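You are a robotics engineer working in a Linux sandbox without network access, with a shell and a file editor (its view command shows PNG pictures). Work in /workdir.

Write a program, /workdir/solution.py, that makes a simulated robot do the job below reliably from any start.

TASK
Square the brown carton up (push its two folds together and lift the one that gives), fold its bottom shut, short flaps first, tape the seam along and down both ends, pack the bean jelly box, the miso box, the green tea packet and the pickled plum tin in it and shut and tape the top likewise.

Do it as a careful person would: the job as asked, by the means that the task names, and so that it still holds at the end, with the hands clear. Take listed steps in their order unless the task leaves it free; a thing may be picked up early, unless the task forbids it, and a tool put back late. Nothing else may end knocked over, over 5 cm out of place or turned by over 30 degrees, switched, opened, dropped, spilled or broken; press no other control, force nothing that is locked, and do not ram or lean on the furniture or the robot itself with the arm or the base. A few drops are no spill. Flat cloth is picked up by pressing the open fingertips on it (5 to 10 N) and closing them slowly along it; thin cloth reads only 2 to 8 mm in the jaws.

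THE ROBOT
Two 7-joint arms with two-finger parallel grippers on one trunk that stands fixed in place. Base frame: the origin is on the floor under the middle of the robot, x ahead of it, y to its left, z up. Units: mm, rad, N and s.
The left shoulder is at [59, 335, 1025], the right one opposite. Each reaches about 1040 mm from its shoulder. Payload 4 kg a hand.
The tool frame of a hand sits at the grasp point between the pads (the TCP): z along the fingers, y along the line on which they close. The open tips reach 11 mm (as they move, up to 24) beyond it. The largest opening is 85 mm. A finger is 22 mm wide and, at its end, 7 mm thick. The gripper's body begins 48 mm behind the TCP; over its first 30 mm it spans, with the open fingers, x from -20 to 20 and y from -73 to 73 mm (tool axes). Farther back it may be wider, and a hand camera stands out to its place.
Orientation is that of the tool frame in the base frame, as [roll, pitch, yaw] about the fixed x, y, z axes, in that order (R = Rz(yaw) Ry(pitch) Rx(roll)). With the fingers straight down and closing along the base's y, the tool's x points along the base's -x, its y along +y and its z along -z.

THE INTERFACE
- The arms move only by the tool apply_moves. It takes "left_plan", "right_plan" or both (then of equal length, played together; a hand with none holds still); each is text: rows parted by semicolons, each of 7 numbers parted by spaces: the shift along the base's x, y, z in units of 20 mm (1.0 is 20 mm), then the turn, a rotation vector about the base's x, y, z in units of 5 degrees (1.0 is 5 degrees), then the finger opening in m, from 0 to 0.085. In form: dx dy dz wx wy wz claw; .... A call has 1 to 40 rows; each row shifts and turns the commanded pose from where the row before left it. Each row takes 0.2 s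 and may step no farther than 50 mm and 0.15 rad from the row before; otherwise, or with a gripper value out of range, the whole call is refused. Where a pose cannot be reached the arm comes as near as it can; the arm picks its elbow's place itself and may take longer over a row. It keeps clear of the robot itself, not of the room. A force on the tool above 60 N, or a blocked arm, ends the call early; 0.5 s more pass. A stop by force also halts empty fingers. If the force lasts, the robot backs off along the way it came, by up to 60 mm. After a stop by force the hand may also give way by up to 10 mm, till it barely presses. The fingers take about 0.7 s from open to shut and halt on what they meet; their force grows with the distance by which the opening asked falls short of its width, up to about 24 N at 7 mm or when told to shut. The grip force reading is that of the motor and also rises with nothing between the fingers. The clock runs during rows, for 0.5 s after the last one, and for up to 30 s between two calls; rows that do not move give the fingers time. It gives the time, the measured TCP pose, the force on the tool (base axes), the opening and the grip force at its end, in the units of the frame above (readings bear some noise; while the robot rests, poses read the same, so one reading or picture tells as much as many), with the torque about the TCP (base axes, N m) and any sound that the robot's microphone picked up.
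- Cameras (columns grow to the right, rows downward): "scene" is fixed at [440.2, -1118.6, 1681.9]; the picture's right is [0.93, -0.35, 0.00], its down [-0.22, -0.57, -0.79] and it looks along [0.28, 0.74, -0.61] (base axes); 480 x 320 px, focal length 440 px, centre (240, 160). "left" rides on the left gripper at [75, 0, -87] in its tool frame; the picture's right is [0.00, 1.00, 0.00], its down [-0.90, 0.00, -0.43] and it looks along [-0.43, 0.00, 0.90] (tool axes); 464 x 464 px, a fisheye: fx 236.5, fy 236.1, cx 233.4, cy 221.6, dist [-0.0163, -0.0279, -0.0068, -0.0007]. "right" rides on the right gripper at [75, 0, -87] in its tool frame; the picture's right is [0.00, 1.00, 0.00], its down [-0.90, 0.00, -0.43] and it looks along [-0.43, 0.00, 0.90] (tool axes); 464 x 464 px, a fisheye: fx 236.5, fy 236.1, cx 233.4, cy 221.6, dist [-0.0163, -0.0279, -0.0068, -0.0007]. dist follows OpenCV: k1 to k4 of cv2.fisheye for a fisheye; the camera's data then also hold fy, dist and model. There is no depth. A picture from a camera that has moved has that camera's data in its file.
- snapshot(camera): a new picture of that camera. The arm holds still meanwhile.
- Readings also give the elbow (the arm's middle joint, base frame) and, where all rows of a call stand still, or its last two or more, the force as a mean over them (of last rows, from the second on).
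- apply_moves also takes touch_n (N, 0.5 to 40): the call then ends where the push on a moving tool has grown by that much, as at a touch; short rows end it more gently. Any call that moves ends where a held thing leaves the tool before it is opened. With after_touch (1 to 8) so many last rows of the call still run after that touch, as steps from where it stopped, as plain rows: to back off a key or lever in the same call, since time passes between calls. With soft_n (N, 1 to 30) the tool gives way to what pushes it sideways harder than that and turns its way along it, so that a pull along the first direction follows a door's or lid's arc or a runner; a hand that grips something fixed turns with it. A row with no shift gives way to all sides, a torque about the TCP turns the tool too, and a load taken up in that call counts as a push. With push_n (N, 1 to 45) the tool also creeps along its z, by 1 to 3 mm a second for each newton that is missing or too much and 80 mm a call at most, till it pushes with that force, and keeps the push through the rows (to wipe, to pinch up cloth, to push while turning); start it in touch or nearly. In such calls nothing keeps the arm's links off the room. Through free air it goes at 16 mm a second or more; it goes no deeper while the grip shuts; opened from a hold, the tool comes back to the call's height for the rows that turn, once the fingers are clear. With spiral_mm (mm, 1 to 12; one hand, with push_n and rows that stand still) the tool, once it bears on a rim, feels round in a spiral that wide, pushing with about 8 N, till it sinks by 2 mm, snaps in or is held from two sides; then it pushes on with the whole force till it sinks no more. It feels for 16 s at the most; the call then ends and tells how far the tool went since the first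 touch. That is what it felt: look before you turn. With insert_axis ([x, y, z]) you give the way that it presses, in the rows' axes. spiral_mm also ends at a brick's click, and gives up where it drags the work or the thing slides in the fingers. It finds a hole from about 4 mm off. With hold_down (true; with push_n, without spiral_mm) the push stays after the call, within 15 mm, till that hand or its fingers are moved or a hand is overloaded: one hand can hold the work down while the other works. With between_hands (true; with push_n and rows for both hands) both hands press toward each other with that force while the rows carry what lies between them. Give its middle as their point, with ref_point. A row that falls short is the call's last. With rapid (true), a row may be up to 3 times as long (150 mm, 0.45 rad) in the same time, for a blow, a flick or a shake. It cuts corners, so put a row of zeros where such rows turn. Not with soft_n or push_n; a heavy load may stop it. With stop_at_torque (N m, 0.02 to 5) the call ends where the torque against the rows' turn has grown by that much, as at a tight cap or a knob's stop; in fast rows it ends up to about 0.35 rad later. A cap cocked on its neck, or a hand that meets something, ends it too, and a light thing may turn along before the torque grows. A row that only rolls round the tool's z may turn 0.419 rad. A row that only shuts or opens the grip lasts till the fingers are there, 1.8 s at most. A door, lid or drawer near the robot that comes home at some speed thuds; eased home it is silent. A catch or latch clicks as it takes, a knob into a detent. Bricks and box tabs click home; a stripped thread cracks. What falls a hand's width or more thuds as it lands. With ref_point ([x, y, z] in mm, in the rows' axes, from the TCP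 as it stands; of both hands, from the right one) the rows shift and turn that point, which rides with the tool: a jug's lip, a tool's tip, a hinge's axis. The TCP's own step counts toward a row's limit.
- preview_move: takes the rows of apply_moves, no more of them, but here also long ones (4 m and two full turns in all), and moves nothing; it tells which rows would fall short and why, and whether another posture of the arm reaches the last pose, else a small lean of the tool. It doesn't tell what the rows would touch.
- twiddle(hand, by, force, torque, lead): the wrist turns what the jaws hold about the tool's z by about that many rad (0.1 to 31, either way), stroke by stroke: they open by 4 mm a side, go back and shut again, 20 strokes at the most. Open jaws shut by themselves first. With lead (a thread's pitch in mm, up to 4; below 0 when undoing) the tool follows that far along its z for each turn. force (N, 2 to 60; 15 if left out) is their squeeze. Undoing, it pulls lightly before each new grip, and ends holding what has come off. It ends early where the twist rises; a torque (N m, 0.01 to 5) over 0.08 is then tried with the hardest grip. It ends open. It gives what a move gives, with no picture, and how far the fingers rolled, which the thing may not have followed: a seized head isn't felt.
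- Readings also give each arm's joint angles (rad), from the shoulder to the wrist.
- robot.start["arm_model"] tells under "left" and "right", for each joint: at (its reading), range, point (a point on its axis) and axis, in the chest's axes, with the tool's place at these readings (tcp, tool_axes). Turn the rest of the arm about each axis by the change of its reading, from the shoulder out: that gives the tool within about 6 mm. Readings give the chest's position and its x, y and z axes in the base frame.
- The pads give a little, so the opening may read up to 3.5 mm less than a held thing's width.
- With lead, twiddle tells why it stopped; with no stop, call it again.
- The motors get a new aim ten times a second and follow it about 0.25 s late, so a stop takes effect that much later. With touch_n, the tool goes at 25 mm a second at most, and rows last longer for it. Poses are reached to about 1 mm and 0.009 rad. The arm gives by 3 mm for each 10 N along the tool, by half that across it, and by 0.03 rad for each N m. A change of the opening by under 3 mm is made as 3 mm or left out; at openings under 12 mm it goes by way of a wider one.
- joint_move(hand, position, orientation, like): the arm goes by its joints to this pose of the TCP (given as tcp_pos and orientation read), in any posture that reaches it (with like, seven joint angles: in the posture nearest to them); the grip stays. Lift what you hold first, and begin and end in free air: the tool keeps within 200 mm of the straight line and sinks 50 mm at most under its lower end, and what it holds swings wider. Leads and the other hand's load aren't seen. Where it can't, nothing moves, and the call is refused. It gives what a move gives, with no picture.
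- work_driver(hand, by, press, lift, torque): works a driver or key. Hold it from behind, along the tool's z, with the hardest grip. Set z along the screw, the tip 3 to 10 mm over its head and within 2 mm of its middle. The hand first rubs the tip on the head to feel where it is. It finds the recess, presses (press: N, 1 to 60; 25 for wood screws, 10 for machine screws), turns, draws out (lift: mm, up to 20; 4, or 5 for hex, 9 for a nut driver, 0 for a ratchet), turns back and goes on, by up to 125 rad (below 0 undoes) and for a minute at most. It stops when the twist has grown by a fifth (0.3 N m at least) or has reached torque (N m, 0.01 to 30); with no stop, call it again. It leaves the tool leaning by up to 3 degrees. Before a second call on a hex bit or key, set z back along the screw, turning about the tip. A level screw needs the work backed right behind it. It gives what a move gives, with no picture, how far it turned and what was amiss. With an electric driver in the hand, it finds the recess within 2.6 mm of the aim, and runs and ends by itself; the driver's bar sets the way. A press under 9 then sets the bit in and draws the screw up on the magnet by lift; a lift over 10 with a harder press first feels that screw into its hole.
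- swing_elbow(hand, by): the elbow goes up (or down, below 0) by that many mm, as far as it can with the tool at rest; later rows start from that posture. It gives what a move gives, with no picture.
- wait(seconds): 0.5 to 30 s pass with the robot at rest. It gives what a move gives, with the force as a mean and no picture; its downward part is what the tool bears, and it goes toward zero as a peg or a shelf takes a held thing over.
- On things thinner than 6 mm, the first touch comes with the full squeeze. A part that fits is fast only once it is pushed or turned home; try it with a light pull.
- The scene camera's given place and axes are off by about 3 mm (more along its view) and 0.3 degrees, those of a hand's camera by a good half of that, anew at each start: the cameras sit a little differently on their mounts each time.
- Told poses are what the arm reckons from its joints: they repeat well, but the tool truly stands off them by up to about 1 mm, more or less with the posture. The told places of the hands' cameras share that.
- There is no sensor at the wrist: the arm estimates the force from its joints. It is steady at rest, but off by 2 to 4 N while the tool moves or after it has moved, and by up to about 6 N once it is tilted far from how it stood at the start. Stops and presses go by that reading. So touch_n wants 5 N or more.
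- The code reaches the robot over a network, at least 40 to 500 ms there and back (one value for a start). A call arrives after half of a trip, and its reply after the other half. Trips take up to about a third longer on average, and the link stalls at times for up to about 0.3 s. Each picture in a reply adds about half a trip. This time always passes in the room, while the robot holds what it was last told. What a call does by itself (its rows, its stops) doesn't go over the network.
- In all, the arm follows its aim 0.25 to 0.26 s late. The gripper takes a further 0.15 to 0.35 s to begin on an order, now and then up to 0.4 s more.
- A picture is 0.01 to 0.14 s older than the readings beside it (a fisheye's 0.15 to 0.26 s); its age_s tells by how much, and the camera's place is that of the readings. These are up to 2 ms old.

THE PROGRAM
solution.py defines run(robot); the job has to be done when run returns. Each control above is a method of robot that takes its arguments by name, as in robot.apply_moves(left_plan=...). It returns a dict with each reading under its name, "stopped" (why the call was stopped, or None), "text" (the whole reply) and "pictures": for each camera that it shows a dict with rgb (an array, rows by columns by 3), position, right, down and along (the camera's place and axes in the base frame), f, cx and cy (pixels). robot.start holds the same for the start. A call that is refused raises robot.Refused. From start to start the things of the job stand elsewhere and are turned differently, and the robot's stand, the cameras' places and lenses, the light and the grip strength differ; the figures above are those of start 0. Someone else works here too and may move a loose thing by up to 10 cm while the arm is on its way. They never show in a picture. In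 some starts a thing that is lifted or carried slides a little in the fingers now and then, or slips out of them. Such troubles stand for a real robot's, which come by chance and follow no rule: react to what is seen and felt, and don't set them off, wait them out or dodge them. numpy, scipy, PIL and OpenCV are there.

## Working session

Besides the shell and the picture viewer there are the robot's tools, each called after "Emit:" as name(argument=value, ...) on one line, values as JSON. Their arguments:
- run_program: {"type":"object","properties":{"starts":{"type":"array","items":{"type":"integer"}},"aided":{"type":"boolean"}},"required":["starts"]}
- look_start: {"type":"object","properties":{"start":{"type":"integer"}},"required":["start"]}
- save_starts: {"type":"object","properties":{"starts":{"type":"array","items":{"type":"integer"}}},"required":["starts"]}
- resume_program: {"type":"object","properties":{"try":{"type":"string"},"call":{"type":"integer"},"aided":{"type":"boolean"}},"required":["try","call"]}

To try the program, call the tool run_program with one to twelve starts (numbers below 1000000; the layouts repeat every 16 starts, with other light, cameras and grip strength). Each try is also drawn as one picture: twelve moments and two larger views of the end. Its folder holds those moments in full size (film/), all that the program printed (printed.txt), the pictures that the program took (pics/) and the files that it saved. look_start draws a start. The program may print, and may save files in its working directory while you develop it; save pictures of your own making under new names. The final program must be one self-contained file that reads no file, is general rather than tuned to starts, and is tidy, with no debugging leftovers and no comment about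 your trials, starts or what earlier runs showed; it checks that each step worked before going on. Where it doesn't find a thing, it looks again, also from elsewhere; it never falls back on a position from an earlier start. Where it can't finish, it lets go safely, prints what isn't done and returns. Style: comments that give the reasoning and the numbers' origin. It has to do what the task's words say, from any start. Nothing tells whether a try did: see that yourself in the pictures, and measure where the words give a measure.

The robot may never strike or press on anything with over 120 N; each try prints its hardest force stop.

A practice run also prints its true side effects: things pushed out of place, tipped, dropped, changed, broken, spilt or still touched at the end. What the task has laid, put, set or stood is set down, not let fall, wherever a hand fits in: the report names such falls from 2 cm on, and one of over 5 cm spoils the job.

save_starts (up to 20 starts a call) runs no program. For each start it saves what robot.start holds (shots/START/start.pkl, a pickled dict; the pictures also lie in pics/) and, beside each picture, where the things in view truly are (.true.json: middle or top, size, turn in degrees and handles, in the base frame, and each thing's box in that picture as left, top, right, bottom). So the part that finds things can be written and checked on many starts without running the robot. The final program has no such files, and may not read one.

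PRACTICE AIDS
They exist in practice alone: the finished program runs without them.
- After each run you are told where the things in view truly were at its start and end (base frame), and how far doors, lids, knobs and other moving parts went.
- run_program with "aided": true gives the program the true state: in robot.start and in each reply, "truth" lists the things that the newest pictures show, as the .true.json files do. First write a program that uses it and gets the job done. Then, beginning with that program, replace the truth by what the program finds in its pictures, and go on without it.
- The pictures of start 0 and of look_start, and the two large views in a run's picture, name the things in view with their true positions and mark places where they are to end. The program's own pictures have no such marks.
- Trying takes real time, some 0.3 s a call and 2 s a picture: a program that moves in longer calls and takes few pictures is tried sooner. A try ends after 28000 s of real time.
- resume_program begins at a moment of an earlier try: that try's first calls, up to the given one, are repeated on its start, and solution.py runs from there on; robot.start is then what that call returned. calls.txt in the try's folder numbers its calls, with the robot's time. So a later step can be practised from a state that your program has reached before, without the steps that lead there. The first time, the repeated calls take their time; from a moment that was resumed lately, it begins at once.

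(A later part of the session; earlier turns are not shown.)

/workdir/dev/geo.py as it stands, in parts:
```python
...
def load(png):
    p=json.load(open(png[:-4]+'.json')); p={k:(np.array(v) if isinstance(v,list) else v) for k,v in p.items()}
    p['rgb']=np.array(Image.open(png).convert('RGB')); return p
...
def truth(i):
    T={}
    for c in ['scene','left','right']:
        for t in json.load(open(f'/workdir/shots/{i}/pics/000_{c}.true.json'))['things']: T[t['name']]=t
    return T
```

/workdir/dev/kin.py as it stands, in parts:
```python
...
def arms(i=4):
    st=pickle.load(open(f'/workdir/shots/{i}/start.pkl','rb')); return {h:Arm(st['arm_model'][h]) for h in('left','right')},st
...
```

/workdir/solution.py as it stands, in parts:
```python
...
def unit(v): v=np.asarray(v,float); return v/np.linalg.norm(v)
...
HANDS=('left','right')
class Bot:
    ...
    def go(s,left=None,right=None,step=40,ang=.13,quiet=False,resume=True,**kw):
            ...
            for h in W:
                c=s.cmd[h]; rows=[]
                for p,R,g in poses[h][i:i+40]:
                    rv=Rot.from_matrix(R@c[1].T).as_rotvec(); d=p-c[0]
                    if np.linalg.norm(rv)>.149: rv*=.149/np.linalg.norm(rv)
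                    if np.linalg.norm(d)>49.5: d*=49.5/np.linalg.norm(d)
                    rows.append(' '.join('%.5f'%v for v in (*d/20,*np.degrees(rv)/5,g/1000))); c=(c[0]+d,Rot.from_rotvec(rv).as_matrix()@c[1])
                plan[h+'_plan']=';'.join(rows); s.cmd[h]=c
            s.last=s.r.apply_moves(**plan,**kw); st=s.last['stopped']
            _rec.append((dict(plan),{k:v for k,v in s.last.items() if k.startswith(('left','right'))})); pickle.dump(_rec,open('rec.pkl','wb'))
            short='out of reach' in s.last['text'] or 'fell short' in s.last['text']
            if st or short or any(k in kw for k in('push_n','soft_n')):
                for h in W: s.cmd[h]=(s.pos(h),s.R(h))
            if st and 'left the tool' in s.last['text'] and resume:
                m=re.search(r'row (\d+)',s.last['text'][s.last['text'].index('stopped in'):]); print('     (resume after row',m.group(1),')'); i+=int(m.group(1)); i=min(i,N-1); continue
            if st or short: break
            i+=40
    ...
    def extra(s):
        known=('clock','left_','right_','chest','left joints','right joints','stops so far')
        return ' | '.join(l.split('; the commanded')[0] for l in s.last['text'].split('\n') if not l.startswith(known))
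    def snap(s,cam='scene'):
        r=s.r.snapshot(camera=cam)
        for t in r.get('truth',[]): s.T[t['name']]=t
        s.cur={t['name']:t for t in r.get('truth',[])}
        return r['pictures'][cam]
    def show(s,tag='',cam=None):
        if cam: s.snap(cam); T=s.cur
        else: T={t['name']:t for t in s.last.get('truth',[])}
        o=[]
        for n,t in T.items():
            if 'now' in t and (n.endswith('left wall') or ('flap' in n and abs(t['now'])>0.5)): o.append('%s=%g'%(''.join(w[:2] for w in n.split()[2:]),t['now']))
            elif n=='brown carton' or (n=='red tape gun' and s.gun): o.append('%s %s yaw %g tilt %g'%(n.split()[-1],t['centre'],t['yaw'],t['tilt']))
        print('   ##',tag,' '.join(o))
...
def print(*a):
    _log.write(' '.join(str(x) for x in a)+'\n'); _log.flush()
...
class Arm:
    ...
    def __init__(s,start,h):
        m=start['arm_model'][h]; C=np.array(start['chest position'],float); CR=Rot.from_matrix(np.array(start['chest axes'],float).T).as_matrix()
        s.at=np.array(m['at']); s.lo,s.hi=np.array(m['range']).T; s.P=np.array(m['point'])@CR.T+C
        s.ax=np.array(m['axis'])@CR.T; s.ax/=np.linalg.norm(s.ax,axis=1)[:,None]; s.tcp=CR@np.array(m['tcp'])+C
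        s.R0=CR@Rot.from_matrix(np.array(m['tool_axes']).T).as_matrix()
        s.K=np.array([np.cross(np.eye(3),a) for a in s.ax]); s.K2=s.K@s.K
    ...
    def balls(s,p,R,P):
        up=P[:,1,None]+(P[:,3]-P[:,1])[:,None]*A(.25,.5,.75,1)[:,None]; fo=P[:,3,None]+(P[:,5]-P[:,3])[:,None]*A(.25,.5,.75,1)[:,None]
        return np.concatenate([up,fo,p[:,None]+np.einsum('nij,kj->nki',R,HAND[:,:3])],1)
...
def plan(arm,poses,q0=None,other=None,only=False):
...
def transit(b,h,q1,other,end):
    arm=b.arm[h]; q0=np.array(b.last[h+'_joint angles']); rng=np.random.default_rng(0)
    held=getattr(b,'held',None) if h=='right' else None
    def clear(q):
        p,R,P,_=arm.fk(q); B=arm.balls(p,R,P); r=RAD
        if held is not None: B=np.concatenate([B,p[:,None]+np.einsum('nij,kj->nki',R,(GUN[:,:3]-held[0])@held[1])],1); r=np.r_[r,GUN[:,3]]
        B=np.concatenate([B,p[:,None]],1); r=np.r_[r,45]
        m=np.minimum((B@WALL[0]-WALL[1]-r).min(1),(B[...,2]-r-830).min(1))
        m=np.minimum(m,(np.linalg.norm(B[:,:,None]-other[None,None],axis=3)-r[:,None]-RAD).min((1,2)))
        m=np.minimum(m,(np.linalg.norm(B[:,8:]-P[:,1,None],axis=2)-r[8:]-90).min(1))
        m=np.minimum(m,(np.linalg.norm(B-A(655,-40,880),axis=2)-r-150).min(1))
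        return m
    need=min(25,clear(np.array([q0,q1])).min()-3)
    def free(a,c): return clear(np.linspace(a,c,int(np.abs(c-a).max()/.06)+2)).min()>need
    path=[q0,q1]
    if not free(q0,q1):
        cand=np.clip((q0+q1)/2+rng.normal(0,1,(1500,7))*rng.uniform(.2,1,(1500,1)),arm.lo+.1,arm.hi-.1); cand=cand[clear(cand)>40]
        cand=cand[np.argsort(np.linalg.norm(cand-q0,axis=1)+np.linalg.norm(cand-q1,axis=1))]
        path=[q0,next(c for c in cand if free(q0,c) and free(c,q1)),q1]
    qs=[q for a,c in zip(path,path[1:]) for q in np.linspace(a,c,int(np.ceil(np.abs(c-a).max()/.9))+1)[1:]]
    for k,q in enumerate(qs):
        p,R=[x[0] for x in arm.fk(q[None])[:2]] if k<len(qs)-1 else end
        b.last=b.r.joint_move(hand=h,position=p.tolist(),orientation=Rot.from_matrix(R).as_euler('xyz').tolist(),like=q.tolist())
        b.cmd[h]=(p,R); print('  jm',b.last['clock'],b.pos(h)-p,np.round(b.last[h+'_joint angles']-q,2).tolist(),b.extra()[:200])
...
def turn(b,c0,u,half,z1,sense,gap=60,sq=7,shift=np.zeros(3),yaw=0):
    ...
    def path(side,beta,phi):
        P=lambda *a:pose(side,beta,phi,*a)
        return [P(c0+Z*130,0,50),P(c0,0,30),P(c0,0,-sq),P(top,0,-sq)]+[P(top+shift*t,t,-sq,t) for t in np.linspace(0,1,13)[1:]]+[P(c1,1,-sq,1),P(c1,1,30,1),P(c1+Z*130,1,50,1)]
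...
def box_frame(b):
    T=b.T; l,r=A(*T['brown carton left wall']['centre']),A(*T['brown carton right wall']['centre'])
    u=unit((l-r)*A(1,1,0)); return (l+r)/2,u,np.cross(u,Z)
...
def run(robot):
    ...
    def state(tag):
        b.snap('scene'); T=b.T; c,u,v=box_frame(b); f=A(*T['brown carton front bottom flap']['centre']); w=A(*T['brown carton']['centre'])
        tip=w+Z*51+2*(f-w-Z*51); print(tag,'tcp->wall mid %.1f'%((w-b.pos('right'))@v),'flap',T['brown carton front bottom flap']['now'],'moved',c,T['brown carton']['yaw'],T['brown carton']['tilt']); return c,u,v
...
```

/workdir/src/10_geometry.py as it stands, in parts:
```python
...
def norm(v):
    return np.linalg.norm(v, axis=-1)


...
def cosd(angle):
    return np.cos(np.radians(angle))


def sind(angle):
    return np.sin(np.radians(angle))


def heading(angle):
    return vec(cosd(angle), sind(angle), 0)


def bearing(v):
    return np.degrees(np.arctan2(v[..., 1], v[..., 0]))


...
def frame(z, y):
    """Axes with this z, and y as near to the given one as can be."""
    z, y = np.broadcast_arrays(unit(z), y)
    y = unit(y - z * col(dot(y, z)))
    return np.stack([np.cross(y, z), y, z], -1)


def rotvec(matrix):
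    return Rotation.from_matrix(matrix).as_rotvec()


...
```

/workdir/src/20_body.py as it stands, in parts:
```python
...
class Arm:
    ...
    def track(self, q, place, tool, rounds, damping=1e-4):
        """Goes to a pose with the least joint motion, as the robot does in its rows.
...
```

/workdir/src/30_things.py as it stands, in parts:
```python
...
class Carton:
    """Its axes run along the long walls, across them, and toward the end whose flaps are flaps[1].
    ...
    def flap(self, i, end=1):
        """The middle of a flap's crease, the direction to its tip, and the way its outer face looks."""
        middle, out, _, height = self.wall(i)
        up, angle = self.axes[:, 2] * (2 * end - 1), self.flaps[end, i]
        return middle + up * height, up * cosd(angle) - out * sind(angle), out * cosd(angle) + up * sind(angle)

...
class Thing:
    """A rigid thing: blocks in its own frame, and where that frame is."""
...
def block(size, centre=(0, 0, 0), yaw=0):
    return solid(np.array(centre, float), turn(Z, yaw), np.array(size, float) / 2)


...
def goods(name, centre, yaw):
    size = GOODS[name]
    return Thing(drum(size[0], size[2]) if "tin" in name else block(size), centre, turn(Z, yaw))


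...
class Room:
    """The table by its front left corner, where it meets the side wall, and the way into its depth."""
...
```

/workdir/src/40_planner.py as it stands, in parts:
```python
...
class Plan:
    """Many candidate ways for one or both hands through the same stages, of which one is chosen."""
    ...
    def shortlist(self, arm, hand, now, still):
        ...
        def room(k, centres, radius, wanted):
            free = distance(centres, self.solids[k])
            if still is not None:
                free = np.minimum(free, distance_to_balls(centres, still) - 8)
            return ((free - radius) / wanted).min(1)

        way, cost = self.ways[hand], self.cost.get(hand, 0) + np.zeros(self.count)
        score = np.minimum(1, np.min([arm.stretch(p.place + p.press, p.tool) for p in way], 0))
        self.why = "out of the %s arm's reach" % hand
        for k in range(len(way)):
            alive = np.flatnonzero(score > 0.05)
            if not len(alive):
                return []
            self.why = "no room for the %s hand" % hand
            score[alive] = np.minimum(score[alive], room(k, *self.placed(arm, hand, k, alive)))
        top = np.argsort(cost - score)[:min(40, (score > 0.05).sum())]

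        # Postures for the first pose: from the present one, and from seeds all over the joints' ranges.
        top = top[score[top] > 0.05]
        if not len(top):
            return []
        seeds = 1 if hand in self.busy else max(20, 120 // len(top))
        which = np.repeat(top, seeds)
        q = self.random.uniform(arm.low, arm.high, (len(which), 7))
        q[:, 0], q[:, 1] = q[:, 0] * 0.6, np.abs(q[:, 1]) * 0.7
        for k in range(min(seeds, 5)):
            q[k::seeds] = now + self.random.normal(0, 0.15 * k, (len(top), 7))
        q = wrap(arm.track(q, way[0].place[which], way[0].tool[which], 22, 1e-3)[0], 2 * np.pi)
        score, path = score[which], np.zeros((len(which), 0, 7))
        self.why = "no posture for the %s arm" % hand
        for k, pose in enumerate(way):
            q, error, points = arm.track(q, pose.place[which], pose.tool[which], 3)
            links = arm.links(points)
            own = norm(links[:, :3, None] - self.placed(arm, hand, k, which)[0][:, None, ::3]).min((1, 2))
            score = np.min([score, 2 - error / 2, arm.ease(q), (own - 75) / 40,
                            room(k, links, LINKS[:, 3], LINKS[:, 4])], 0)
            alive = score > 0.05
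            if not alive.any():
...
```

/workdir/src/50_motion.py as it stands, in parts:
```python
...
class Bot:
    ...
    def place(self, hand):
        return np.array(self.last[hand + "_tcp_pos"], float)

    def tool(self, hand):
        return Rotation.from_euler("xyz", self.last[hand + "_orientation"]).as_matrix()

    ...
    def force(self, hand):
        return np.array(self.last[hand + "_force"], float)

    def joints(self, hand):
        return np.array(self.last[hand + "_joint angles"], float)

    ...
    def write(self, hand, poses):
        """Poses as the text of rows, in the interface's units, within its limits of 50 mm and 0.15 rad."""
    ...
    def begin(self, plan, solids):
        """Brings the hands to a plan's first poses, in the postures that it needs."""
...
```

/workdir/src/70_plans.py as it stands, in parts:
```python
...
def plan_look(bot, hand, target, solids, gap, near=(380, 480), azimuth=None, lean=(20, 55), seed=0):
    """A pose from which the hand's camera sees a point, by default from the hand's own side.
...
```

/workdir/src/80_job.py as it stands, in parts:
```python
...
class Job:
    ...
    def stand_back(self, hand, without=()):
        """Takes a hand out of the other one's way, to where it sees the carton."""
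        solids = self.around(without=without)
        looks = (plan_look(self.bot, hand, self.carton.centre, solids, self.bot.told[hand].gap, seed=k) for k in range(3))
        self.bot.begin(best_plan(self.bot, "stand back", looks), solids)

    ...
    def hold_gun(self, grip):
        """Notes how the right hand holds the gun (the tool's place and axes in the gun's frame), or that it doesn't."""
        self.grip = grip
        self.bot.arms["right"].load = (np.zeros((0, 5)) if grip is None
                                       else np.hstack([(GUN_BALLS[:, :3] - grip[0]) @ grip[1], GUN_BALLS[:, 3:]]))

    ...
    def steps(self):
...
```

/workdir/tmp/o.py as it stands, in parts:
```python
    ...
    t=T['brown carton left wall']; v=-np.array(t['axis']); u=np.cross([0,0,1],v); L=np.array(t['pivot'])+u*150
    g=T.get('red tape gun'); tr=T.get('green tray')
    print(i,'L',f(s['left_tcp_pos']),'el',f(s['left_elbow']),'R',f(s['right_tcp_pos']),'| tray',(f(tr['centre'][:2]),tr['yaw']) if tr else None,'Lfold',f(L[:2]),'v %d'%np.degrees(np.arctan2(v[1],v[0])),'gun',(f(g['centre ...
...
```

View /workdir/tmp/m.png

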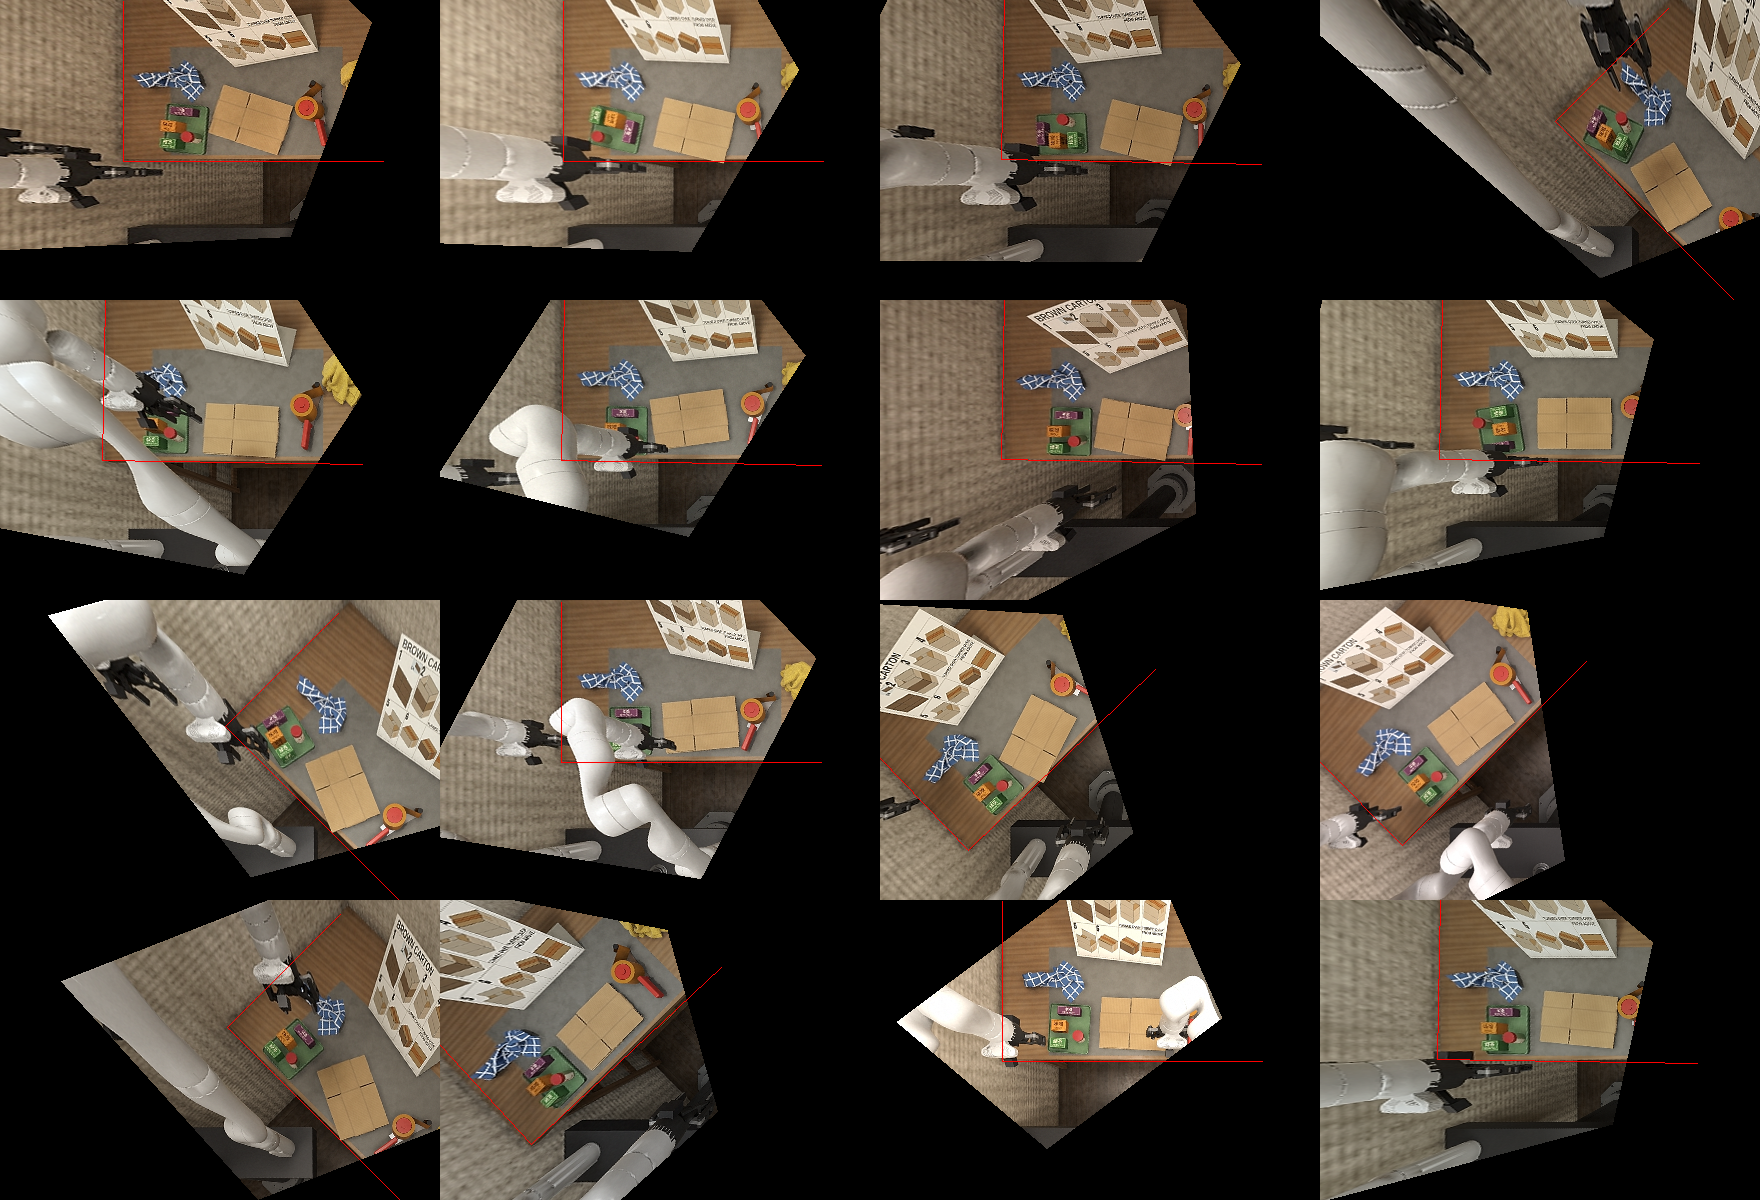

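```bash
cd /workdir; ls runs/024_start4/pics | head -8; cat > src/60_vision.py <<'E'


# ---------------------------------------------------------------------------------------
# Seeing
# ---------------------------------------------------------------------------------------

class View:
    """A picture, its camera, and which of its pixels don't show the robot."""

    def __init__(self, picture, robot_balls):
        self.rgb = np.asarray(picture["rgb"])[..., :3].astype(np.float32)
        self.place = np.array(picture["position"], float)
        self.axes = np.column_stack([picture[k] for k in ("right", "down", "along")]).astype(float)
        self.focal = np.array([picture["f"], picture.get("fy", picture["f"])])
        self.middle = np.array([picture["cx"], picture["cy"]])
        self.dist = np.array(picture["dist"]) if picture.get("model") == "fisheye" else None
        self.balls = robot_balls

    def project(self, points):
        """The pixels of points, and which of them lie in the picture."""
        local = (points - self.place) @ self.axes
        if self.dist is None:
            plane, ahead = local[..., :2] / np.maximum(local[..., 2:], 1), local[..., 2] > 1
        else:
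            off = norm(local[..., :2]) + 1e-9
            angle = np.arctan2(off, local[..., 2])
            bent = angle * (1 + np.polyval(np.append(self.dist[::-1], 0), angle ** 2))
            plane, ahead = local[..., :2] * col(bent / off), angle < 1.06    # beyond, the lens's rim is dark
        pixels = self.middle + self.focal * plane
        return pixels, ahead & (pixels > 1).all(-1) & (pixels < np.array(self.rgb.shape[1::-1]) - 2).all(-1)

    def sample(self, image, pixels):
        flat = pixels.reshape(-1, 2).astype(np.float32)
        padded = np.resize(flat, (len(flat) // 1000 + 1, 1000, 2))      # remap takes no very long rows
        values = cv2.remap(image, padded, None, cv2.INTER_LINEAR, borderMode=cv2.BORDER_REPLICATE)
        return values.reshape(-1, *image.shape[2:])[:len(flat)].reshape(*pixels.shape[:-1], *image.shape[2:])


def find_room(views):
    """The table's front edge and its end at the side wall.

    The wood is a warmer colour than floor and wall, so in a view from above the two lines are
    those, square to each other, across which the warmth rises the most.
    """
    step, best = 5, (0, None)
    grid = vec(*np.meshgrid(np.arange(-300, 1500, step), np.arange(-1200, 1200, step), indexing="ij"), TABLE)
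    rise, count = 0, 0
    for view in views:
        pixels, seen = view.project(grid)
        colour = cv2.GaussianBlur(view.sample(view.rgb, pixels), (0, 0), 1) + 8
        seen = cv2.erode(seen.astype(np.uint8), np.ones((7, 7)))
        warmth = np.clip(np.log(colour[..., 0] / colour[..., 2]), 0.2, 0.65)
        rise, count = rise + np.stack(np.gradient(warmth), -1) * col(seen), count + seen
    rise = (rise / col(np.maximum(count, 1))).astype(np.float32)
    depth, left = np.meshgrid(np.arange(300, 1250, step), np.arange(-800, 900, step), indexing="ij")
    for yaw in np.arange(-60, 60.1, 1.0):
        deep, leftward = heading(yaw)[:2], heading(yaw + 90)[:2]
        cells = (col(depth) * deep + col(left) * leftward - grid[0, 0, :2]) / step
        turned = cv2.remap(rise, cells[..., ::-1].astype(np.float32), None, cv2.INTER_LINEAR)
        front = np.clip(turned @ deep, -0.03, 0.03)[:80].sum(1)
        row = front.argmax()
        wall = np.clip(-turned @ leftward, -0.03, 0.03)[row:row + 150, 200:].sum(0)
        if front[row] + wall.max() > best[0]:
            best = front[row] + wall.max(), Room(heading(yaw) * depth[row, 0] + heading(yaw + 90) * left[0, 200 + wall.argmax()], yaw)
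    return best[1]
E
cat > dev/overlay.py <<'E'


# ================= DEV OVERLAY =================
import pickle, time, json, base64, traceback
np.set_printoptions(precision=1, suppress=True, linewidth=220)
_log=open('log.txt','w') if not globals().get('MOCK') else None
def log(*a):
    s=' '.join(str(x) for x in a)
    if _log: _log.write(s+'\n'); _log.flush()
    else: LOG.append(s)
A=lambda *a:np.array(a,float)
_call=Bot.call
def call(self,control,**kw):
    t=time.time()
    try: _call(self,control,**kw)
    except Exception as e: log('   REFUSED',control,str(e)[:200]); raise
    self.n=getattr(self,'n',0)+1
    for t_ in self.last.get('truth',[]) if control=='snapshot' else []: self.T[t_['name']]=t_
    known=('clock','left_','right_','chest','left joints','right joints','stops so far')
    ex=' | '.join(l.split('; the commanded')[0] for l in self.last['text'].split('\n') if l and not l.startswith(known))
    if control=='joint_move':
        e=np.abs(self.joints(kw['hand'])-kw['like']).max()
        if e>.15 or self.last['stopped']: log('   jm',kw['hand'],'off by %.2f'%e,ex[:150])
    elif control=='apply_moves': self.ex=getattr(self,'ex','')+ex
Bot.call=call
_go=Bot.go
def go(self,ways,*a,**kw):
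    self.ex=''
    try: return _go(self,ways,*a,**kw)
    finally:
        if VERBOSE: log('  %3d %5.0f %-9s'%(self.n,self.last['clock'],getattr(self,'tag','')[:9]),' '.join('%s e%s F%s g%.0f%s'%(h[0].upper(),np.round(self.place(h)-ways[h][-1].place).astype(int),np.round(self.force(h)).astype(int),self.gap(h),self.qd.get(h,'')) for h in ways),self.ex[:130])
        self.tag=''; self.qd={}
Bot.go=go; Bot.qd={}
_play=Bot.play
def play(self,plan,*st,**kw):
    self.tag='+'.join(st); r=_play(self,plan,*st,**kw)
    k=max(i for i,s in enumerate(plan.stages) if s in st)
    for h in plan.ways:
        d=np.abs(self.joints(h)-plan.joints[h][k]).max()
        if d>.25: log('      joints of',h,'off plan by %.2f'%d,np.round(self.joints(h),2).tolist(),np.round(plan.joints[h][k],2).tolist())
    if set(st)&set(FILM): self.job.film(st)
    return r
Bot.play=play
_choose=Plan.choose
def choose(self,bot):
    t=time.time(); _choose(self,bot); self.t=time.time()-t; bot.tried=getattr(bot,'tried',[])+['%.2f'%self.score if self.score>0 else self.why.replace('no room for the ','room:').replace('out of the ','reach:').replace('no posture for the ','post:').split(' ')[0]]; return self
Plan.choose=choose
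_best=best_plan
def best_plan(bot,what,plans,*a):
    bot.tried=[]; t=time.time()
    try: p=_best(bot,what,plans,*a)
    except Trouble: log(' PLAN FAIL',what,bot.tried); raise
    d=lambda h:(lambda z:'%s az%d ln%d'%(h[0],bearing(-z),np.degrees(np.arccos(-z[2]))))(p.ways[h][len(p.stages)//2].tool[p.best[h]][:,2])
    if what!='stand back' or p.score<.7: log(' plan',what,' '.join(bot.tried),'%.0fs'%(time.time()-t),[d(h) for h in p.ways])
    bot.plan=p; return p
def snap(self,cam):
    b=self.bot; b.call('snapshot',camera=cam); b.cur={t['name']:t for t in b.last.get('truth',[])}
    self.shots.append(dict(n=b.n,cam=cam,step=self.stepname,pic={k:v for k,v in b.last['pictures'][cam].items() if k!='rgb'},jpg=cv2.imencode('.png',b.last['pictures'][cam]['rgb'])[1],truth=b.cur,
        q={h:b.joints(h) for h in HANDS},gap={h:b.gap(h) for h in HANDS},carton=self.carton and dict(self.carton.__dict__),grip=getattr(self,'grip',None)))
    pickle.dump(self.shots[-1],open('shot%03d.pkl'%b.n,'wb')); return b.cur
def carton_truth(T,old):
    W=[T.get('brown carton %s wall'%n) for n in('left','back','right')]
    return None
def flaps_text(T):
    return ' '.join('%s=%g'%(''.join(w[:2] for w in n.split()[2:]),t['now']) for n,t in T.items() if 'now' in t and (n.endswith('left wall') or 'flap' in n and abs(t['now'])>.9))
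def film(self,st):
    T=snap(self,'scene'); c=T.get('brown carton',{}); log('      ##',st,flaps_text(T),c.get('centre'),'tilt',c.get('tilt'))
Job.film=film
def truth_carton(T,old):
    """front wall centre + flap pivots give the frame"""
    g=lambda n,k:A(*T['brown carton '+n][k]); has=lambda n:'brown carton '+n in T
    w=[n for n in('left wall','back wall','right wall') if has(n)]
    if not w or 'brown carton' not in T: return None
    up=-unit(g(w[0],'axis')); a=None
    for n,s in(('front top flap',-1),('front bottom flap',1),('back top flap',1),('back bottom flap',-1)):
        if has(n): a=unit(g(n,'axis'))*-s*-1; break
    if a is None: return None
    along=unit(a-up*(a@up)); across=np.cross(up,along)
    skew=T['brown carton '+w[0]]['now']; skew=180-skew if w[0]=='back wall' else skew
    c=Carton(g('','centre') if 0 else A(*T['brown carton']['centre']),np.column_stack([along,across,up]),skew)
    c.centre=c.centre+across*CARD/2+(across*sind(skew)-along*cosd(skew))*WIDE/2
    for i,n in enumerate(('front','left','back','right')):
        for e,m in enumerate(('bottom','top')):
            if has('%s %s flap'%(n,m)): c.flaps[e,i]=T['brown carton %s %s flap'%(n,m)]['now']
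            else: c.flaps[e,i]=np.nan
    return c
def renamed(c,old):
    """the same carton in the naming nearest to old"""
    best=None
    for sa,su in itertools.product((1,-1),repeat=2):
        al,up=c.axes[:,0]*sa,c.axes[:,2]*su; ax=np.column_stack([al,np.cross(up,al),up]); f=c.flaps[::su]
        f=f[:,[0 if sa*su>0 else 2,1 if sa>0 else 3,2 if sa*su>0 else 0,3 if sa>0 else 1]]
        o=Carton(c.centre,ax,c.skew if su>0 else 180-c.skew,f); s=np.trace(ax.T@old.axes)
        if best is None or s>best[0]: best=s,o
    o=best[1]; o.flaps=np.where(np.isnan(o.flaps),old.flaps,o.flaps); return o
def change(a,b): return norm(a.centre-b.centre),np.degrees(norm(rotvec(a.axes@b.axes.T)))
def true_thing(name,t):
    c=A(*t['centre'])
    if 'gun' in name: return Thing(GUN_BLOCKS,c,turn(Z,t['yaw'])@turn(Y,t['tilt']))
    if 'tray' in name: return Thing(block(TRAY),c,turn(Z,t['yaw']))
    return goods(name,c,t['yaw'])
def t_carton(self):
    T={}
    for cam in('left','right','scene'):
        T.update(snap(self,cam)); c=truth_carton(T,self.carton)
        if c is not None and cam!='left': break
    if c is None: log('   carton not seen'); return False
    if self.carton is None: self.carton=c; c.flaps=np.nan_to_num(c.flaps); return True
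    c=renamed(c,self.carton); d=change(c,self.carton)
    if d[0]>2.5 or d[1]>1: log('   carton off by',c.centre-self.carton.centre,'%.1f deg'%d[1],flaps_text(T))
    self.carton=c; return d[0]>3 or d[1]>1.5
def t_gun(self):
    t=snap(self,'right').get('red tape gun')
    if not t: return False
    g=true_thing('gun',t); d=change(g,self.gun); self.gun=g; return d[0]>3 or d[1]>2
def t_goods(self,name):
    T={**snap(self,'left'),**snap(self,'right')}
    if name not in T: return False
    g=true_thing(name,T[name]); d=change(g,self.goods[name]); self.goods[name]=g; return d[0]>3 or d[1]>3
def t_grip(self):
    b=self.bot; t=snap(self,'right')['red tape gun']; g=self.grip
    # the gun can only pivot about the closing line and slide: solve from its centre and tilt
    c=(A(*t['centre'])-b.place('right'))@b.tool('right'); c0=-g[0]@g[1]
    log('   grip: gun centre in tool',c,'expected',c0,'yaw/tilt',t['yaw'],t['tilt'],'gap',b.gap('right'))
    a=np.degrees(np.arctan2(c[0],c[2])-np.arctan2(c0[0],c0[2]))
    if abs(a)>3: self.hold_gun((g[0],g[1]@turn(Y,-a))); log('   pivoted by %.1f'%a); return True
    return False
def t_survey(self):
    b=self.bot; st=b.robot.start; r=self.room=find_room([View(p,None) for p in st['pictures'].values()]); log('room',r.corner,r.yaw)
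    solids=np.vstack([r.table+np.r_[0,0,70,np.zeros(12)],r.rest])
    for h,left in(('left',-330),('right',-950)):
        tg=r.corner+r.deep*170+r.leftward*left; home=bearing(b.arms[h].shoulder-tg)
        b.begin(best_plan(b,'look',(plan_look(b,h,tg,solids,85,(300,420),(home-50,home+50),(0,n)) for n in(20,45,65))),solids); snap(self,h)
    snap(self,'scene'); T=b.T
    self.gun=true_thing('gun',T['red tape gun']); self.tray=true_thing('tray',T['green tray']); self.goods={n:true_thing(n,T[n]) for n in GOODS}
    self.carton=truth_carton(T,None); self.carton.flaps=np.nan_to_num(self.carton.flaps)
    json.dump(dict(T=T,room=[r.corner.tolist(),r.yaw]),open('layout.json','w'))
if TRUTH: Job.see_carton,Job.see_gun,Job.see_goods,Job.see_grip,Job.survey=t_carton,t_gun,t_goods,t_grip,t_survey
def state(job):
    def plain(o):
        if isinstance(o,(Carton,Thing,Room,Pose)): return ('@',type(o).__name__,plain(o.__dict__))
        if isinstance(o,dict): return {k:plain(v) for k,v in o.items()}
        return o
    return plain({**{k:v for k,v in job.__dict__.items() if k not in('bot','shots')},'_told':job.bot.told,'_carry':job.bot.carrying,'_n':job.bot.n})
def restore(job,s):
    def back(o):
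        if isinstance(o,tuple) and len(o)==3 and isinstance(o[0],str) and o[0]=='@':
            x=object.__new__(globals()[o[1]]); x.__dict__.update(back(o[2])); return x
        if isinstance(o,dict): return {k:back(v) for k,v in o.items()}
        return o
    s=back(s); b=job.bot; b.told,b.carrying,b.n=s.pop('_told'),s.pop('_carry'),s.pop('_n'); job.__dict__.update(s); job.hold_gun(s.get('grip'))
def run(robot):
    first=0
    if RESUME:
        first,s,start=pickle.loads(base64.b64decode(RESUME)); robot.start.update(start)
    job=Job(robot); b=job.bot; b.n=0; b.job=job; job.shots=[]; b.T={t['name']:t for t in robot.start.get('truth',[])}
    if RESUME: restore(job,s)
    keep={k:robot.start[k] for k in('arm_model','chest position','chest axes')}
    for k,(name,step) in list(enumerate(job.steps()))[first:LAST+1]:
        if not globals().get('MOCK'): pickle.dump((k,state(job),keep),open('state%02d.pkl'%k,'wb'))
        log('== %d %s  call %d  t=%.0f'%(k,name,b.n,b.last['clock'])); job.stepname=name
        try: step()
        except Exception as e:
            log('FAILED',k,name,repr(e)[:200],'' if isinstance(e,Trouble) else traceback.format_exc()[-700:]); return job
        if k==1: log('   spot',job.spot,job.seam)
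    if not globals().get('MOCK'): pickle.dump((k+1,state(job),keep),open('state%02d.pkl'%(k+1),'wb'))
    log('== END call %d t=%.0f'%(b.n,b.last['clock']),b.heard); return job
E
cat > dev/build.py <<'E'
import sys,glob,base64,argparse,pickle,py_compile
def source(): return ''.join(open(f).read() for f in sorted(glob.glob('/workdir/src/*.py')))
def dev(last=99,truth=True,resume='',film=(),verbose=True,mock=False,extra=''):
    return source()+'\nLAST=%d; TRUTH=%r; RESUME=%r; FILM=%r; VERBOSE=%r; MOCK=%r; LOG=[]\n'%(last,truth,resume,tuple(film),verbose,mock)+open('/workdir/dev/overlay.py').read()+extra
if __name__=='__main__':
    a=argparse.ArgumentParser(); a.add_argument('--final',action='store_true'); a.add_argument('--last',type=int,default=99); a.add_argument('--see',action='store_true'); a.add_argument('--resume',nargs=2); a.add_argument('--film',default=''); a.add_argument('--extra'); a=a.parse_args()
    r=''
    if a.resume:
        d=glob.glob('/workdir/runs/%03d_*'%int(a.resume[0]))[0]; raw=open(d+'/state%02d.pkl'%int(a.resume[1]),'rb').read(); r=base64.b64encode(raw).decode(); print(d.split('/')[-1],'call',pickle.loads(raw)[1]['_n'])
    open('/workdir/solution.py','w').write(source() if a.final else dev(a.last,not a.see,r,a.film.split(','),extra=open(a.extra).read() if a.extra else ''))
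    py_compile.compile('/workdir/solution.py',doraise=True)
E
cat > dev/mock.py <<'E'
import sys,json,pickle,glob,re,time,os; sys.path.insert(0,'/workdir/dev'); os.environ['OMP_NUM_THREADS']=os.environ['OPENBLAS_NUM_THREADS']='1'
import numpy as np, build
from scipy.spatial.transform import Rotation as Rot
def make(i,last=99,noise=0,seed=0):
    G={}; exec(compile(build.dev(last,verbose=False,mock=True),'sol','exec'),G); st=pickle.load(open(f'/workdir/shots/{i}/start.pkl','rb')); rng=np.random.default_rng(seed)
    class R:
        class Refused(Exception): pass
        def __init__(s):
            s.start=st; s.arm={h:G['Arm'](st,h) for h in G['HANDS']}; s.q={h:np.array(st[h+'_joint angles']) for h in s.arm}; s.g={h:85 for h in s.arm}; s.t=0
            s.cmd={h:(np.array(st[h+'_tcp_pos']),Rot.from_euler('xyz',st[h+'_orientation']).as_matrix()) for h in s.arm}
        def out(s):
            o=dict(text='',stopped=None,clock=s.t)
            for h in s.arm: o.update({h+'_tcp_pos':s.cmd[h][0],h+'_orientation':Rot.from_matrix(s.cmd[h][1]).as_euler('xyz'),h+'_finger_gap':s.g[h],h+'_force':[0,0,0],h+'_joint angles':s.q[h],h+'_finger_force':0})
            return o
        def apply_moves(s,**k):
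            for h in s.arm:
                if h+'_plan' in k:
                    rows=np.array([[float(x) for x in r.split()] for r in k[h+'_plan'].split(';')])
                    for r in rows:
                        s.cmd[h]=(s.cmd[h][0]+r[:3]*20,Rot.from_rotvec(np.radians(r[3:6]*5)).as_matrix()@s.cmd[h][1]); s.g[h]=r[6]*1000
                        s.q[h]=s.arm[h].track(s.q[h][None],*s.cmd[h],2)[0][0]
            s.t+=len(rows)*.2+.8; return s.out()
        def joint_move(s,hand,position,orientation,like):
            s.q[hand]=np.array(like); s.cmd[hand]=(np.array(position),Rot.from_euler('xyz',orientation).as_matrix()); s.t+=3.3; return s.out()
    J=G['Job']; L=json.load(open(f'/workdir/dev/layouts/{i}.json')); T=L['T']
    def survey(s):
        s.room=G['Room'](np.array(L['room'][0]),L['room'][1]); tt=G['true_thing']
        s.gun=tt('gun',T['red tape gun']); s.tray=tt('tray',T['green tray']); s.goods={n:tt(n,T[n]) for n in G['GOODS']}
        s.carton=G['truth_carton'](T,None); s.carton.flaps=np.nan_to_num(s.carton.flaps)
    J.survey=survey
    for n in dir(J):
        if n.startswith(('see_','check_')): setattr(J,n,lambda s,*a,**k:False)
    return G,R()
def one(a):
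    i,last=a; G,r=make(i,last); t=time.time(); G['run'](r); open(f'/workdir/tmp/mock{i}.txt','w').write('\n'.join(G['LOG'])+'\n'); L=G['LOG']
    sc=[];k=None
    for l in L:
        if l.startswith('=='): k=l.split()[1]
        if l.startswith(' plan'):
            v=[float(x) for x in re.findall(r' (\d\.\d\d)',l)]
            if max(v)<.65: sc.append('%s:%s=%.2f'%(k,l.split()[1],max(v)))
    return '%2d %s %s | %s | %s (%.0fs)'%(i,next((l.strip() for l in L if 'spot' in l),''),' '.join(sc),' '.join(l for l in L[-2:-1] if 'FAIL' in l)[:260],L[-1][:900],time.time()-t)
if __name__=='__main__':
    from multiprocessing import Pool
    ids=[int(x) for x in sys.argv[1].split(',')] if sys.argv[1]!='all' else range(16); last=int(sys.argv[2]) if len(sys.argv)>2 else 99
    for s in Pool(2).imap(one,[(i,last) for i in ids]): print(s,flush=True)
E
python3 dev/build.py --last 0 && python3 - <<'E'
import sys,pickle,json; sys.path.insert(0,'/workdir/dev'); import build, numpy as np
from geo import truth
G={}; exec(build.dev(mock=True),G); ref=json.load(open('/workdir/dev/rooms.json'))
for i in range(16):
    st=pickle.load(open(f'/workdir/shots/{i}/start.pkl','rb')); r=G['find_room']([G['View'](p,None) for p in st['pictures'].values()]); c=G['truth_carton'](truth(i),None)
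    print(i,r.corner[:2]-ref[str(i)][0],r.yaw,c.centre,c.axes.T.round(2).tolist(),c.skew) if i in(0,4,3,10) or np.abs(r.corner[:2]-ref[str(i)][0]).max()>15 else 0
E
```

```text
045_scene.json
045_scene.png
046_scene.json
046_scene.png
048_scene.json
048_scene.png
055_scene.json
055_scene.png
Traceback (most recent call last):
  File "<stdin>", line 6, in <module>
AttributeError: 'NoneType' object has no attribute 'centre'
```

```bash
cd /workdir; python3 - <<'E'
import sys; sys.path.insert(0,'/workdir/dev')
from geo import truth
for i in (0,3,10): print(i,[n.replace('brown carton','BC') for n in truth(i)])
E
python3 -c "
import json
for t in json.load(open('/workdir/shots/4/pics/000_right.true.json'))['things']: print(t['name'],end=', ')"
```

```text
0 ['bean jelly box', 'BC inside', 'miso box', 'green tea packet', 'pickled plum tin', 'green tray', 'BC back bottom flap', 'BC left bottom flap', 'BC front bottom flap', 'BC back wall', 'BC right wall', 'BC left wall']
3 ['BC', 'bean jelly box', 'BC inside', 'miso box', 'green tea packet', 'pickled plum tin', 'BC left wall', 'BC left top flap', 'BC front top flap', 'BC left bottom flap', 'BC front bottom flap', 'BC back wall', 'BC back top flap', 'BC back bottom flap', 'BC right wall', 'BC right top flap']
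10 ['BC', 'bean jelly box', 'BC inside', 'miso box', 'green tea packet', 'pickled plum tin', 'tea towel', 'green tray', 'BC left top flap', 'BC front top flap', 'BC left wall', 'BC front bottom flap', 'BC left bottom flap', 'BC back bottom flap']
brown carton, bean jelly box, brown carton inside, miso box, green tea packet, pickled plum tin, brown carton back bottom flap, brown carton front bottom flap, brown carton back wall, green tray, brown carton left bottom flap, brown carton left wall, brown carton back top flap, brown carton front top flap, brown carton left top flap, red tape gun, 
```

```bash
cd /workdir; python3 - <<'E'
s=open('dev/overlay.py').read()
a=s.index('def carton_truth'); b=s.index('def flaps_text'); s=s[:a]+s[b:]
a=s.index('def truth_carton'); b=s.index('def renamed')
s=s[:a]+'''def truth_carton(T,old=None):
    from scipy.optimize import least_squares
    P={n[13:]:t for n,t in T.items() if n.startswith('brown carton ') and 'pivot' in t}; names=('front','left','back','right')
    if len(P)<3 or not any('wall' in n for n in P) or not any('flap' in n for n in P): return None
    w=next(n for n in P if 'wall' in n); skew=P[w]['now']; skew=180-skew if w=='back wall' else skew
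    flaps=np.array([[P.get('%s %s flap'%(n,m),{}).get('now',np.nan) for n in names] for m in('bottom','top')],float)
    def res(x):
        c=Carton(x[:3],Rotation.from_rotvec(x[3:]).as_matrix(),skew); r=[]
        for n,t in P.items():
            i=names.index(n.split()[0]); mid,out,_,_=c.wall(i)
            if 'wall' in n: r+=[mid+out*CARD/2-t['centre'],(-c.axes[:,2]-t['axis'])*100]
            else:
                e=int('top' in n); r+=[c.flap(i,e)[0]+out*CARD/2-t['pivot'],(np.cross(out,c.axes[:,2])*(2*e-1)-t['axis'])*100]
        return np.concatenate(r)
    up=-unit(A(*P[w]['axis'])); o=np.cross(up,[.3,.5,.81])
    f=min((least_squares(res,np.r_[P[w]['centre'],rotvec(frame(up,turn(up,a)@o))],max_nfev=15) for a in(0,120,240)),key=lambda f:f.cost)
    if np.abs(f.fun).max()>4: log('   truth fit residual',np.abs(f.fun).max())
    return Carton(f.x[:3],Rotation.from_rotvec(f.x[3:]).as_matrix(),skew,flaps)
'''+s[b:]
open('dev/overlay.py','w').write(s)
E
python3 dev/build.py --last 0 && python3 - <<'E'
import sys,pickle,json; sys.path.insert(0,'/workdir/dev'); import build, numpy as np
from geo import truth
G={}; exec(build.dev(mock=True),G); ref=json.load(open('/workdir/dev/rooms.json'))
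for i in range(16):
    st=pickle.load(open(f'/workdir/shots/{i}/start.pkl','rb')); r=G['find_room']([G['View'](p,None) for p in st['pictures'].values()]); c=G['truth_carton'](truth(i),None)
    print(i,r.corner[:2]-ref[str(i)][0],r.yaw,c.centre,c.axes.T.round(2).tolist(),c.skew) if i in(0,4,3,10) or np.abs(r.corner[:2]-ref[str(i)][0]).max()>15 else 0
print(G['LOG'])
E
```

```text
0 [7.7 7.4] -1.0 [ 699.4 -159.8  746.4] [[0.31, 0.95, 0.0], [0.0, -0.0, 1.0], [0.95, -0.31, -0.0]] 2.0
3 [1.  0.2] -45.0 [ 349.  -660.1  746.3] [[0.86, 0.51, 0.0], [-0.0, -0.0, 1.0], [0.51, -0.86, -0.0]] 2.0
4 [ 1.3 -2.6] -1.0 [ 652.  -104.8  746.5] [[0.07, 1.0, -0.0], [-0.0, 0.0, 1.0], [1.0, -0.07, 0.0]] 2.0
10 [-2.2  0.9] 44.0 [606.6 319.9 746.4] [[-0.88, 0.47, 0.0], [0.0, 0.0, 1.0], [0.47, 0.88, -0.0]] 2.0
[]
```

```bash
cd /workdir; mkdir -p dev/layouts
python3 - <<'E'
import sys,json; sys.path.insert(0,'/workdir/dev')
from geo import *
rooms=json.load(open('dev/rooms.json'))
gu=np.array([(u,v,17) for u in range(-148,-30,8) for v in(-23,-13)]+[(38+r*np.cos(a),9+r*np.sin(a),29) for r in(10,20,30) for a in np.arange(0,6.28,.6)])
for i in range(16):
    T=truth(i); c,th=rooms[str(i)]; d=np.array([np.cos(np.radians(th)),np.sin(np.radians(th))]); l=np.array([-d[1],d[0]])
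    P=[load(f'shots/{i}/pics/000_{k}.png') for k in('scene','right')]
    M=[cv2.GaussianBlur(((p['rgb'][...,0]>1.9*p['rgb'][...,1].astype('f'))&(p['rgb'][...,1]<1.7*p['rgb'][...,2].astype('f'))&(p['rgb'][...,0]>80)).astype('f'),(0,0),1.5) for p in P]
    rng=np.random.default_rng(0); mu=np.r_[np.array(c)+d*200-l*950,th-10]; sd=np.array([80,80,20.])
    for it in range(12):
        x=mu+rng.normal(0,1,(3000,3))*sd; cs,sn=np.cos(np.radians(x[:,2:])),np.sin(np.radians(x[:,2:]))
        Q=np.stack([x[:,:1]+cs*gu[:,0]-sn*gu[:,1],x[:,1:2]+sn*gu[:,0]+cs*gu[:,1],769+gu[:,2]+0*cs],-1); s=0
        for p,m in zip(P,M):
            uv,ok=project(p,Q); s=s+(cv2.remap(m,uv[...,0].astype('f'),uv[...,1].astype('f'),1)*ok).mean(1)
        b=x[np.argsort(-s)[:60]]; mu,sd=b.mean(0),b.std(0)*1.3+.5
    print(i,mu.round(),round(s.max(),2),T.get('red tape gun',{}).get('centre'),T.get('red tape gun',{}).get('yaw'),end=' | ')
    T.setdefault('red tape gun',dict(centre=[mu[0],mu[1],769],yaw=mu[2],tilt=0))
    if 'green tray' not in T:
        m=T['miso box']; a=np.radians(m['yaw']); T['green tray']=dict(centre=[m['centre'][0]+40*np.cos(a)+5*np.sin(a),m['centre'][1]+40*np.sin(a)-5*np.cos(a),747],yaw=m['yaw'],tilt=0)
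    json.dump(dict(T=T,room=[c+[740],th]),open(f'dev/layouts/{i}.json','w'))
E
echo; timeout 550 python3 dev/mock.py 4,9; cat tmp/mock4.txt | cut -c1-200
```

```text
0 [ 704. -489.   15.] 1.46 None None | 1 [ 687. -464.    5.] 1.03 None None | 2 [ 688. -491.   -3.] 1.38 None None | 3 [ 137. -928.  -40.] 0.55 None None | 4 [ 697. -435.   -5.] 1.46 [705.0, -434.0, 769.0] -8.0 | 5 [ 722. -468.  -14.] 1.55 None None | 6 [ 689. -442.    2.] 1.0 [688.0, -453.0, 769.0] -4.0 | 7 [ 705. -482.   -5.] 1.19 None None | 8 [ 167. -838.  -52.] 1.57 None None | 9 [ 691. -472.  -23.] 1.74 [699.0, -475.0, 769.0] -22.0 | 10 [846. 140.  46.] 0.91 None None | 11 [894. 142.  37.] 0.99 None None | 12 [ 125. -885.  -54.] 1.05 None None | 13 [915.  88.  49.] 0.95 None None | 14 [ 709. -418.   -3.] 0.8 [716.0, -436.0, 769.0] -3.0 | 15 [ 710. -484.   -4.] 1.03 None None | 
 4 spot [638.5 -13.5 740. ] -32.0  |  | FAILED 2 bring the carton within reach TypeError("unsupported operand type(s) for -: 'Pose' and 'float'") Traceback (most recent call last):
  File "sol", line 1627, in run
  File "sol", line 1254, in bring_within_reach
  File "sol", line 1519, in best_plan
  File "sol", line 582, in best_plan
  File "sol", line 1273, in <genexpr>
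  File "sol", line 900, in plan_squaring
TypeError: unsupported operand type(s) for -: 'Pose' and 'float'
 (0s)
 9 spot [ 727. -146.  740.] -40.0  |  | FAILED 2 bring the carton within reach TypeError("unsupported operand type(s) for -: 'Pose' and 'float'") Traceback (most recent call last):
  File "sol", line 1627, in run
  File "sol", line 1254, in bring_within_reach
  File "sol", line 1519, in best_plan
  File "sol", line 582, in best_plan
  File "sol", line 1273, in <genexpr>
  File "sol", line 900, in plan_squaring
TypeError: unsupported operand type(s) for -: 'Pose' and 'float'
 (0s)
== 0 find the things  call 0  t=0
== 1 choose where to work  call 0  t=0
   spot [638.5 -13.5 740. ] -32.0
== 2 bring the carton within reach  call 0  t=0
FAILED 2 bring the carton within reach TypeError("unsupported operand type(s) for -: 'Pose' and 'float'") Traceback (most recent call last):
  File "sol", line 1627, in run
  File "sol", line 1254, in bring_within_reach
  File "sol", line 1519, in best_plan
  File "sol", line 582, in best_plan
  File "sol", line 1273, in <genexpr>
  File "sol", line 900, in plan_squaring
TypeError: unsupported operand type(s) for -: 'Pose' and 'float'
```

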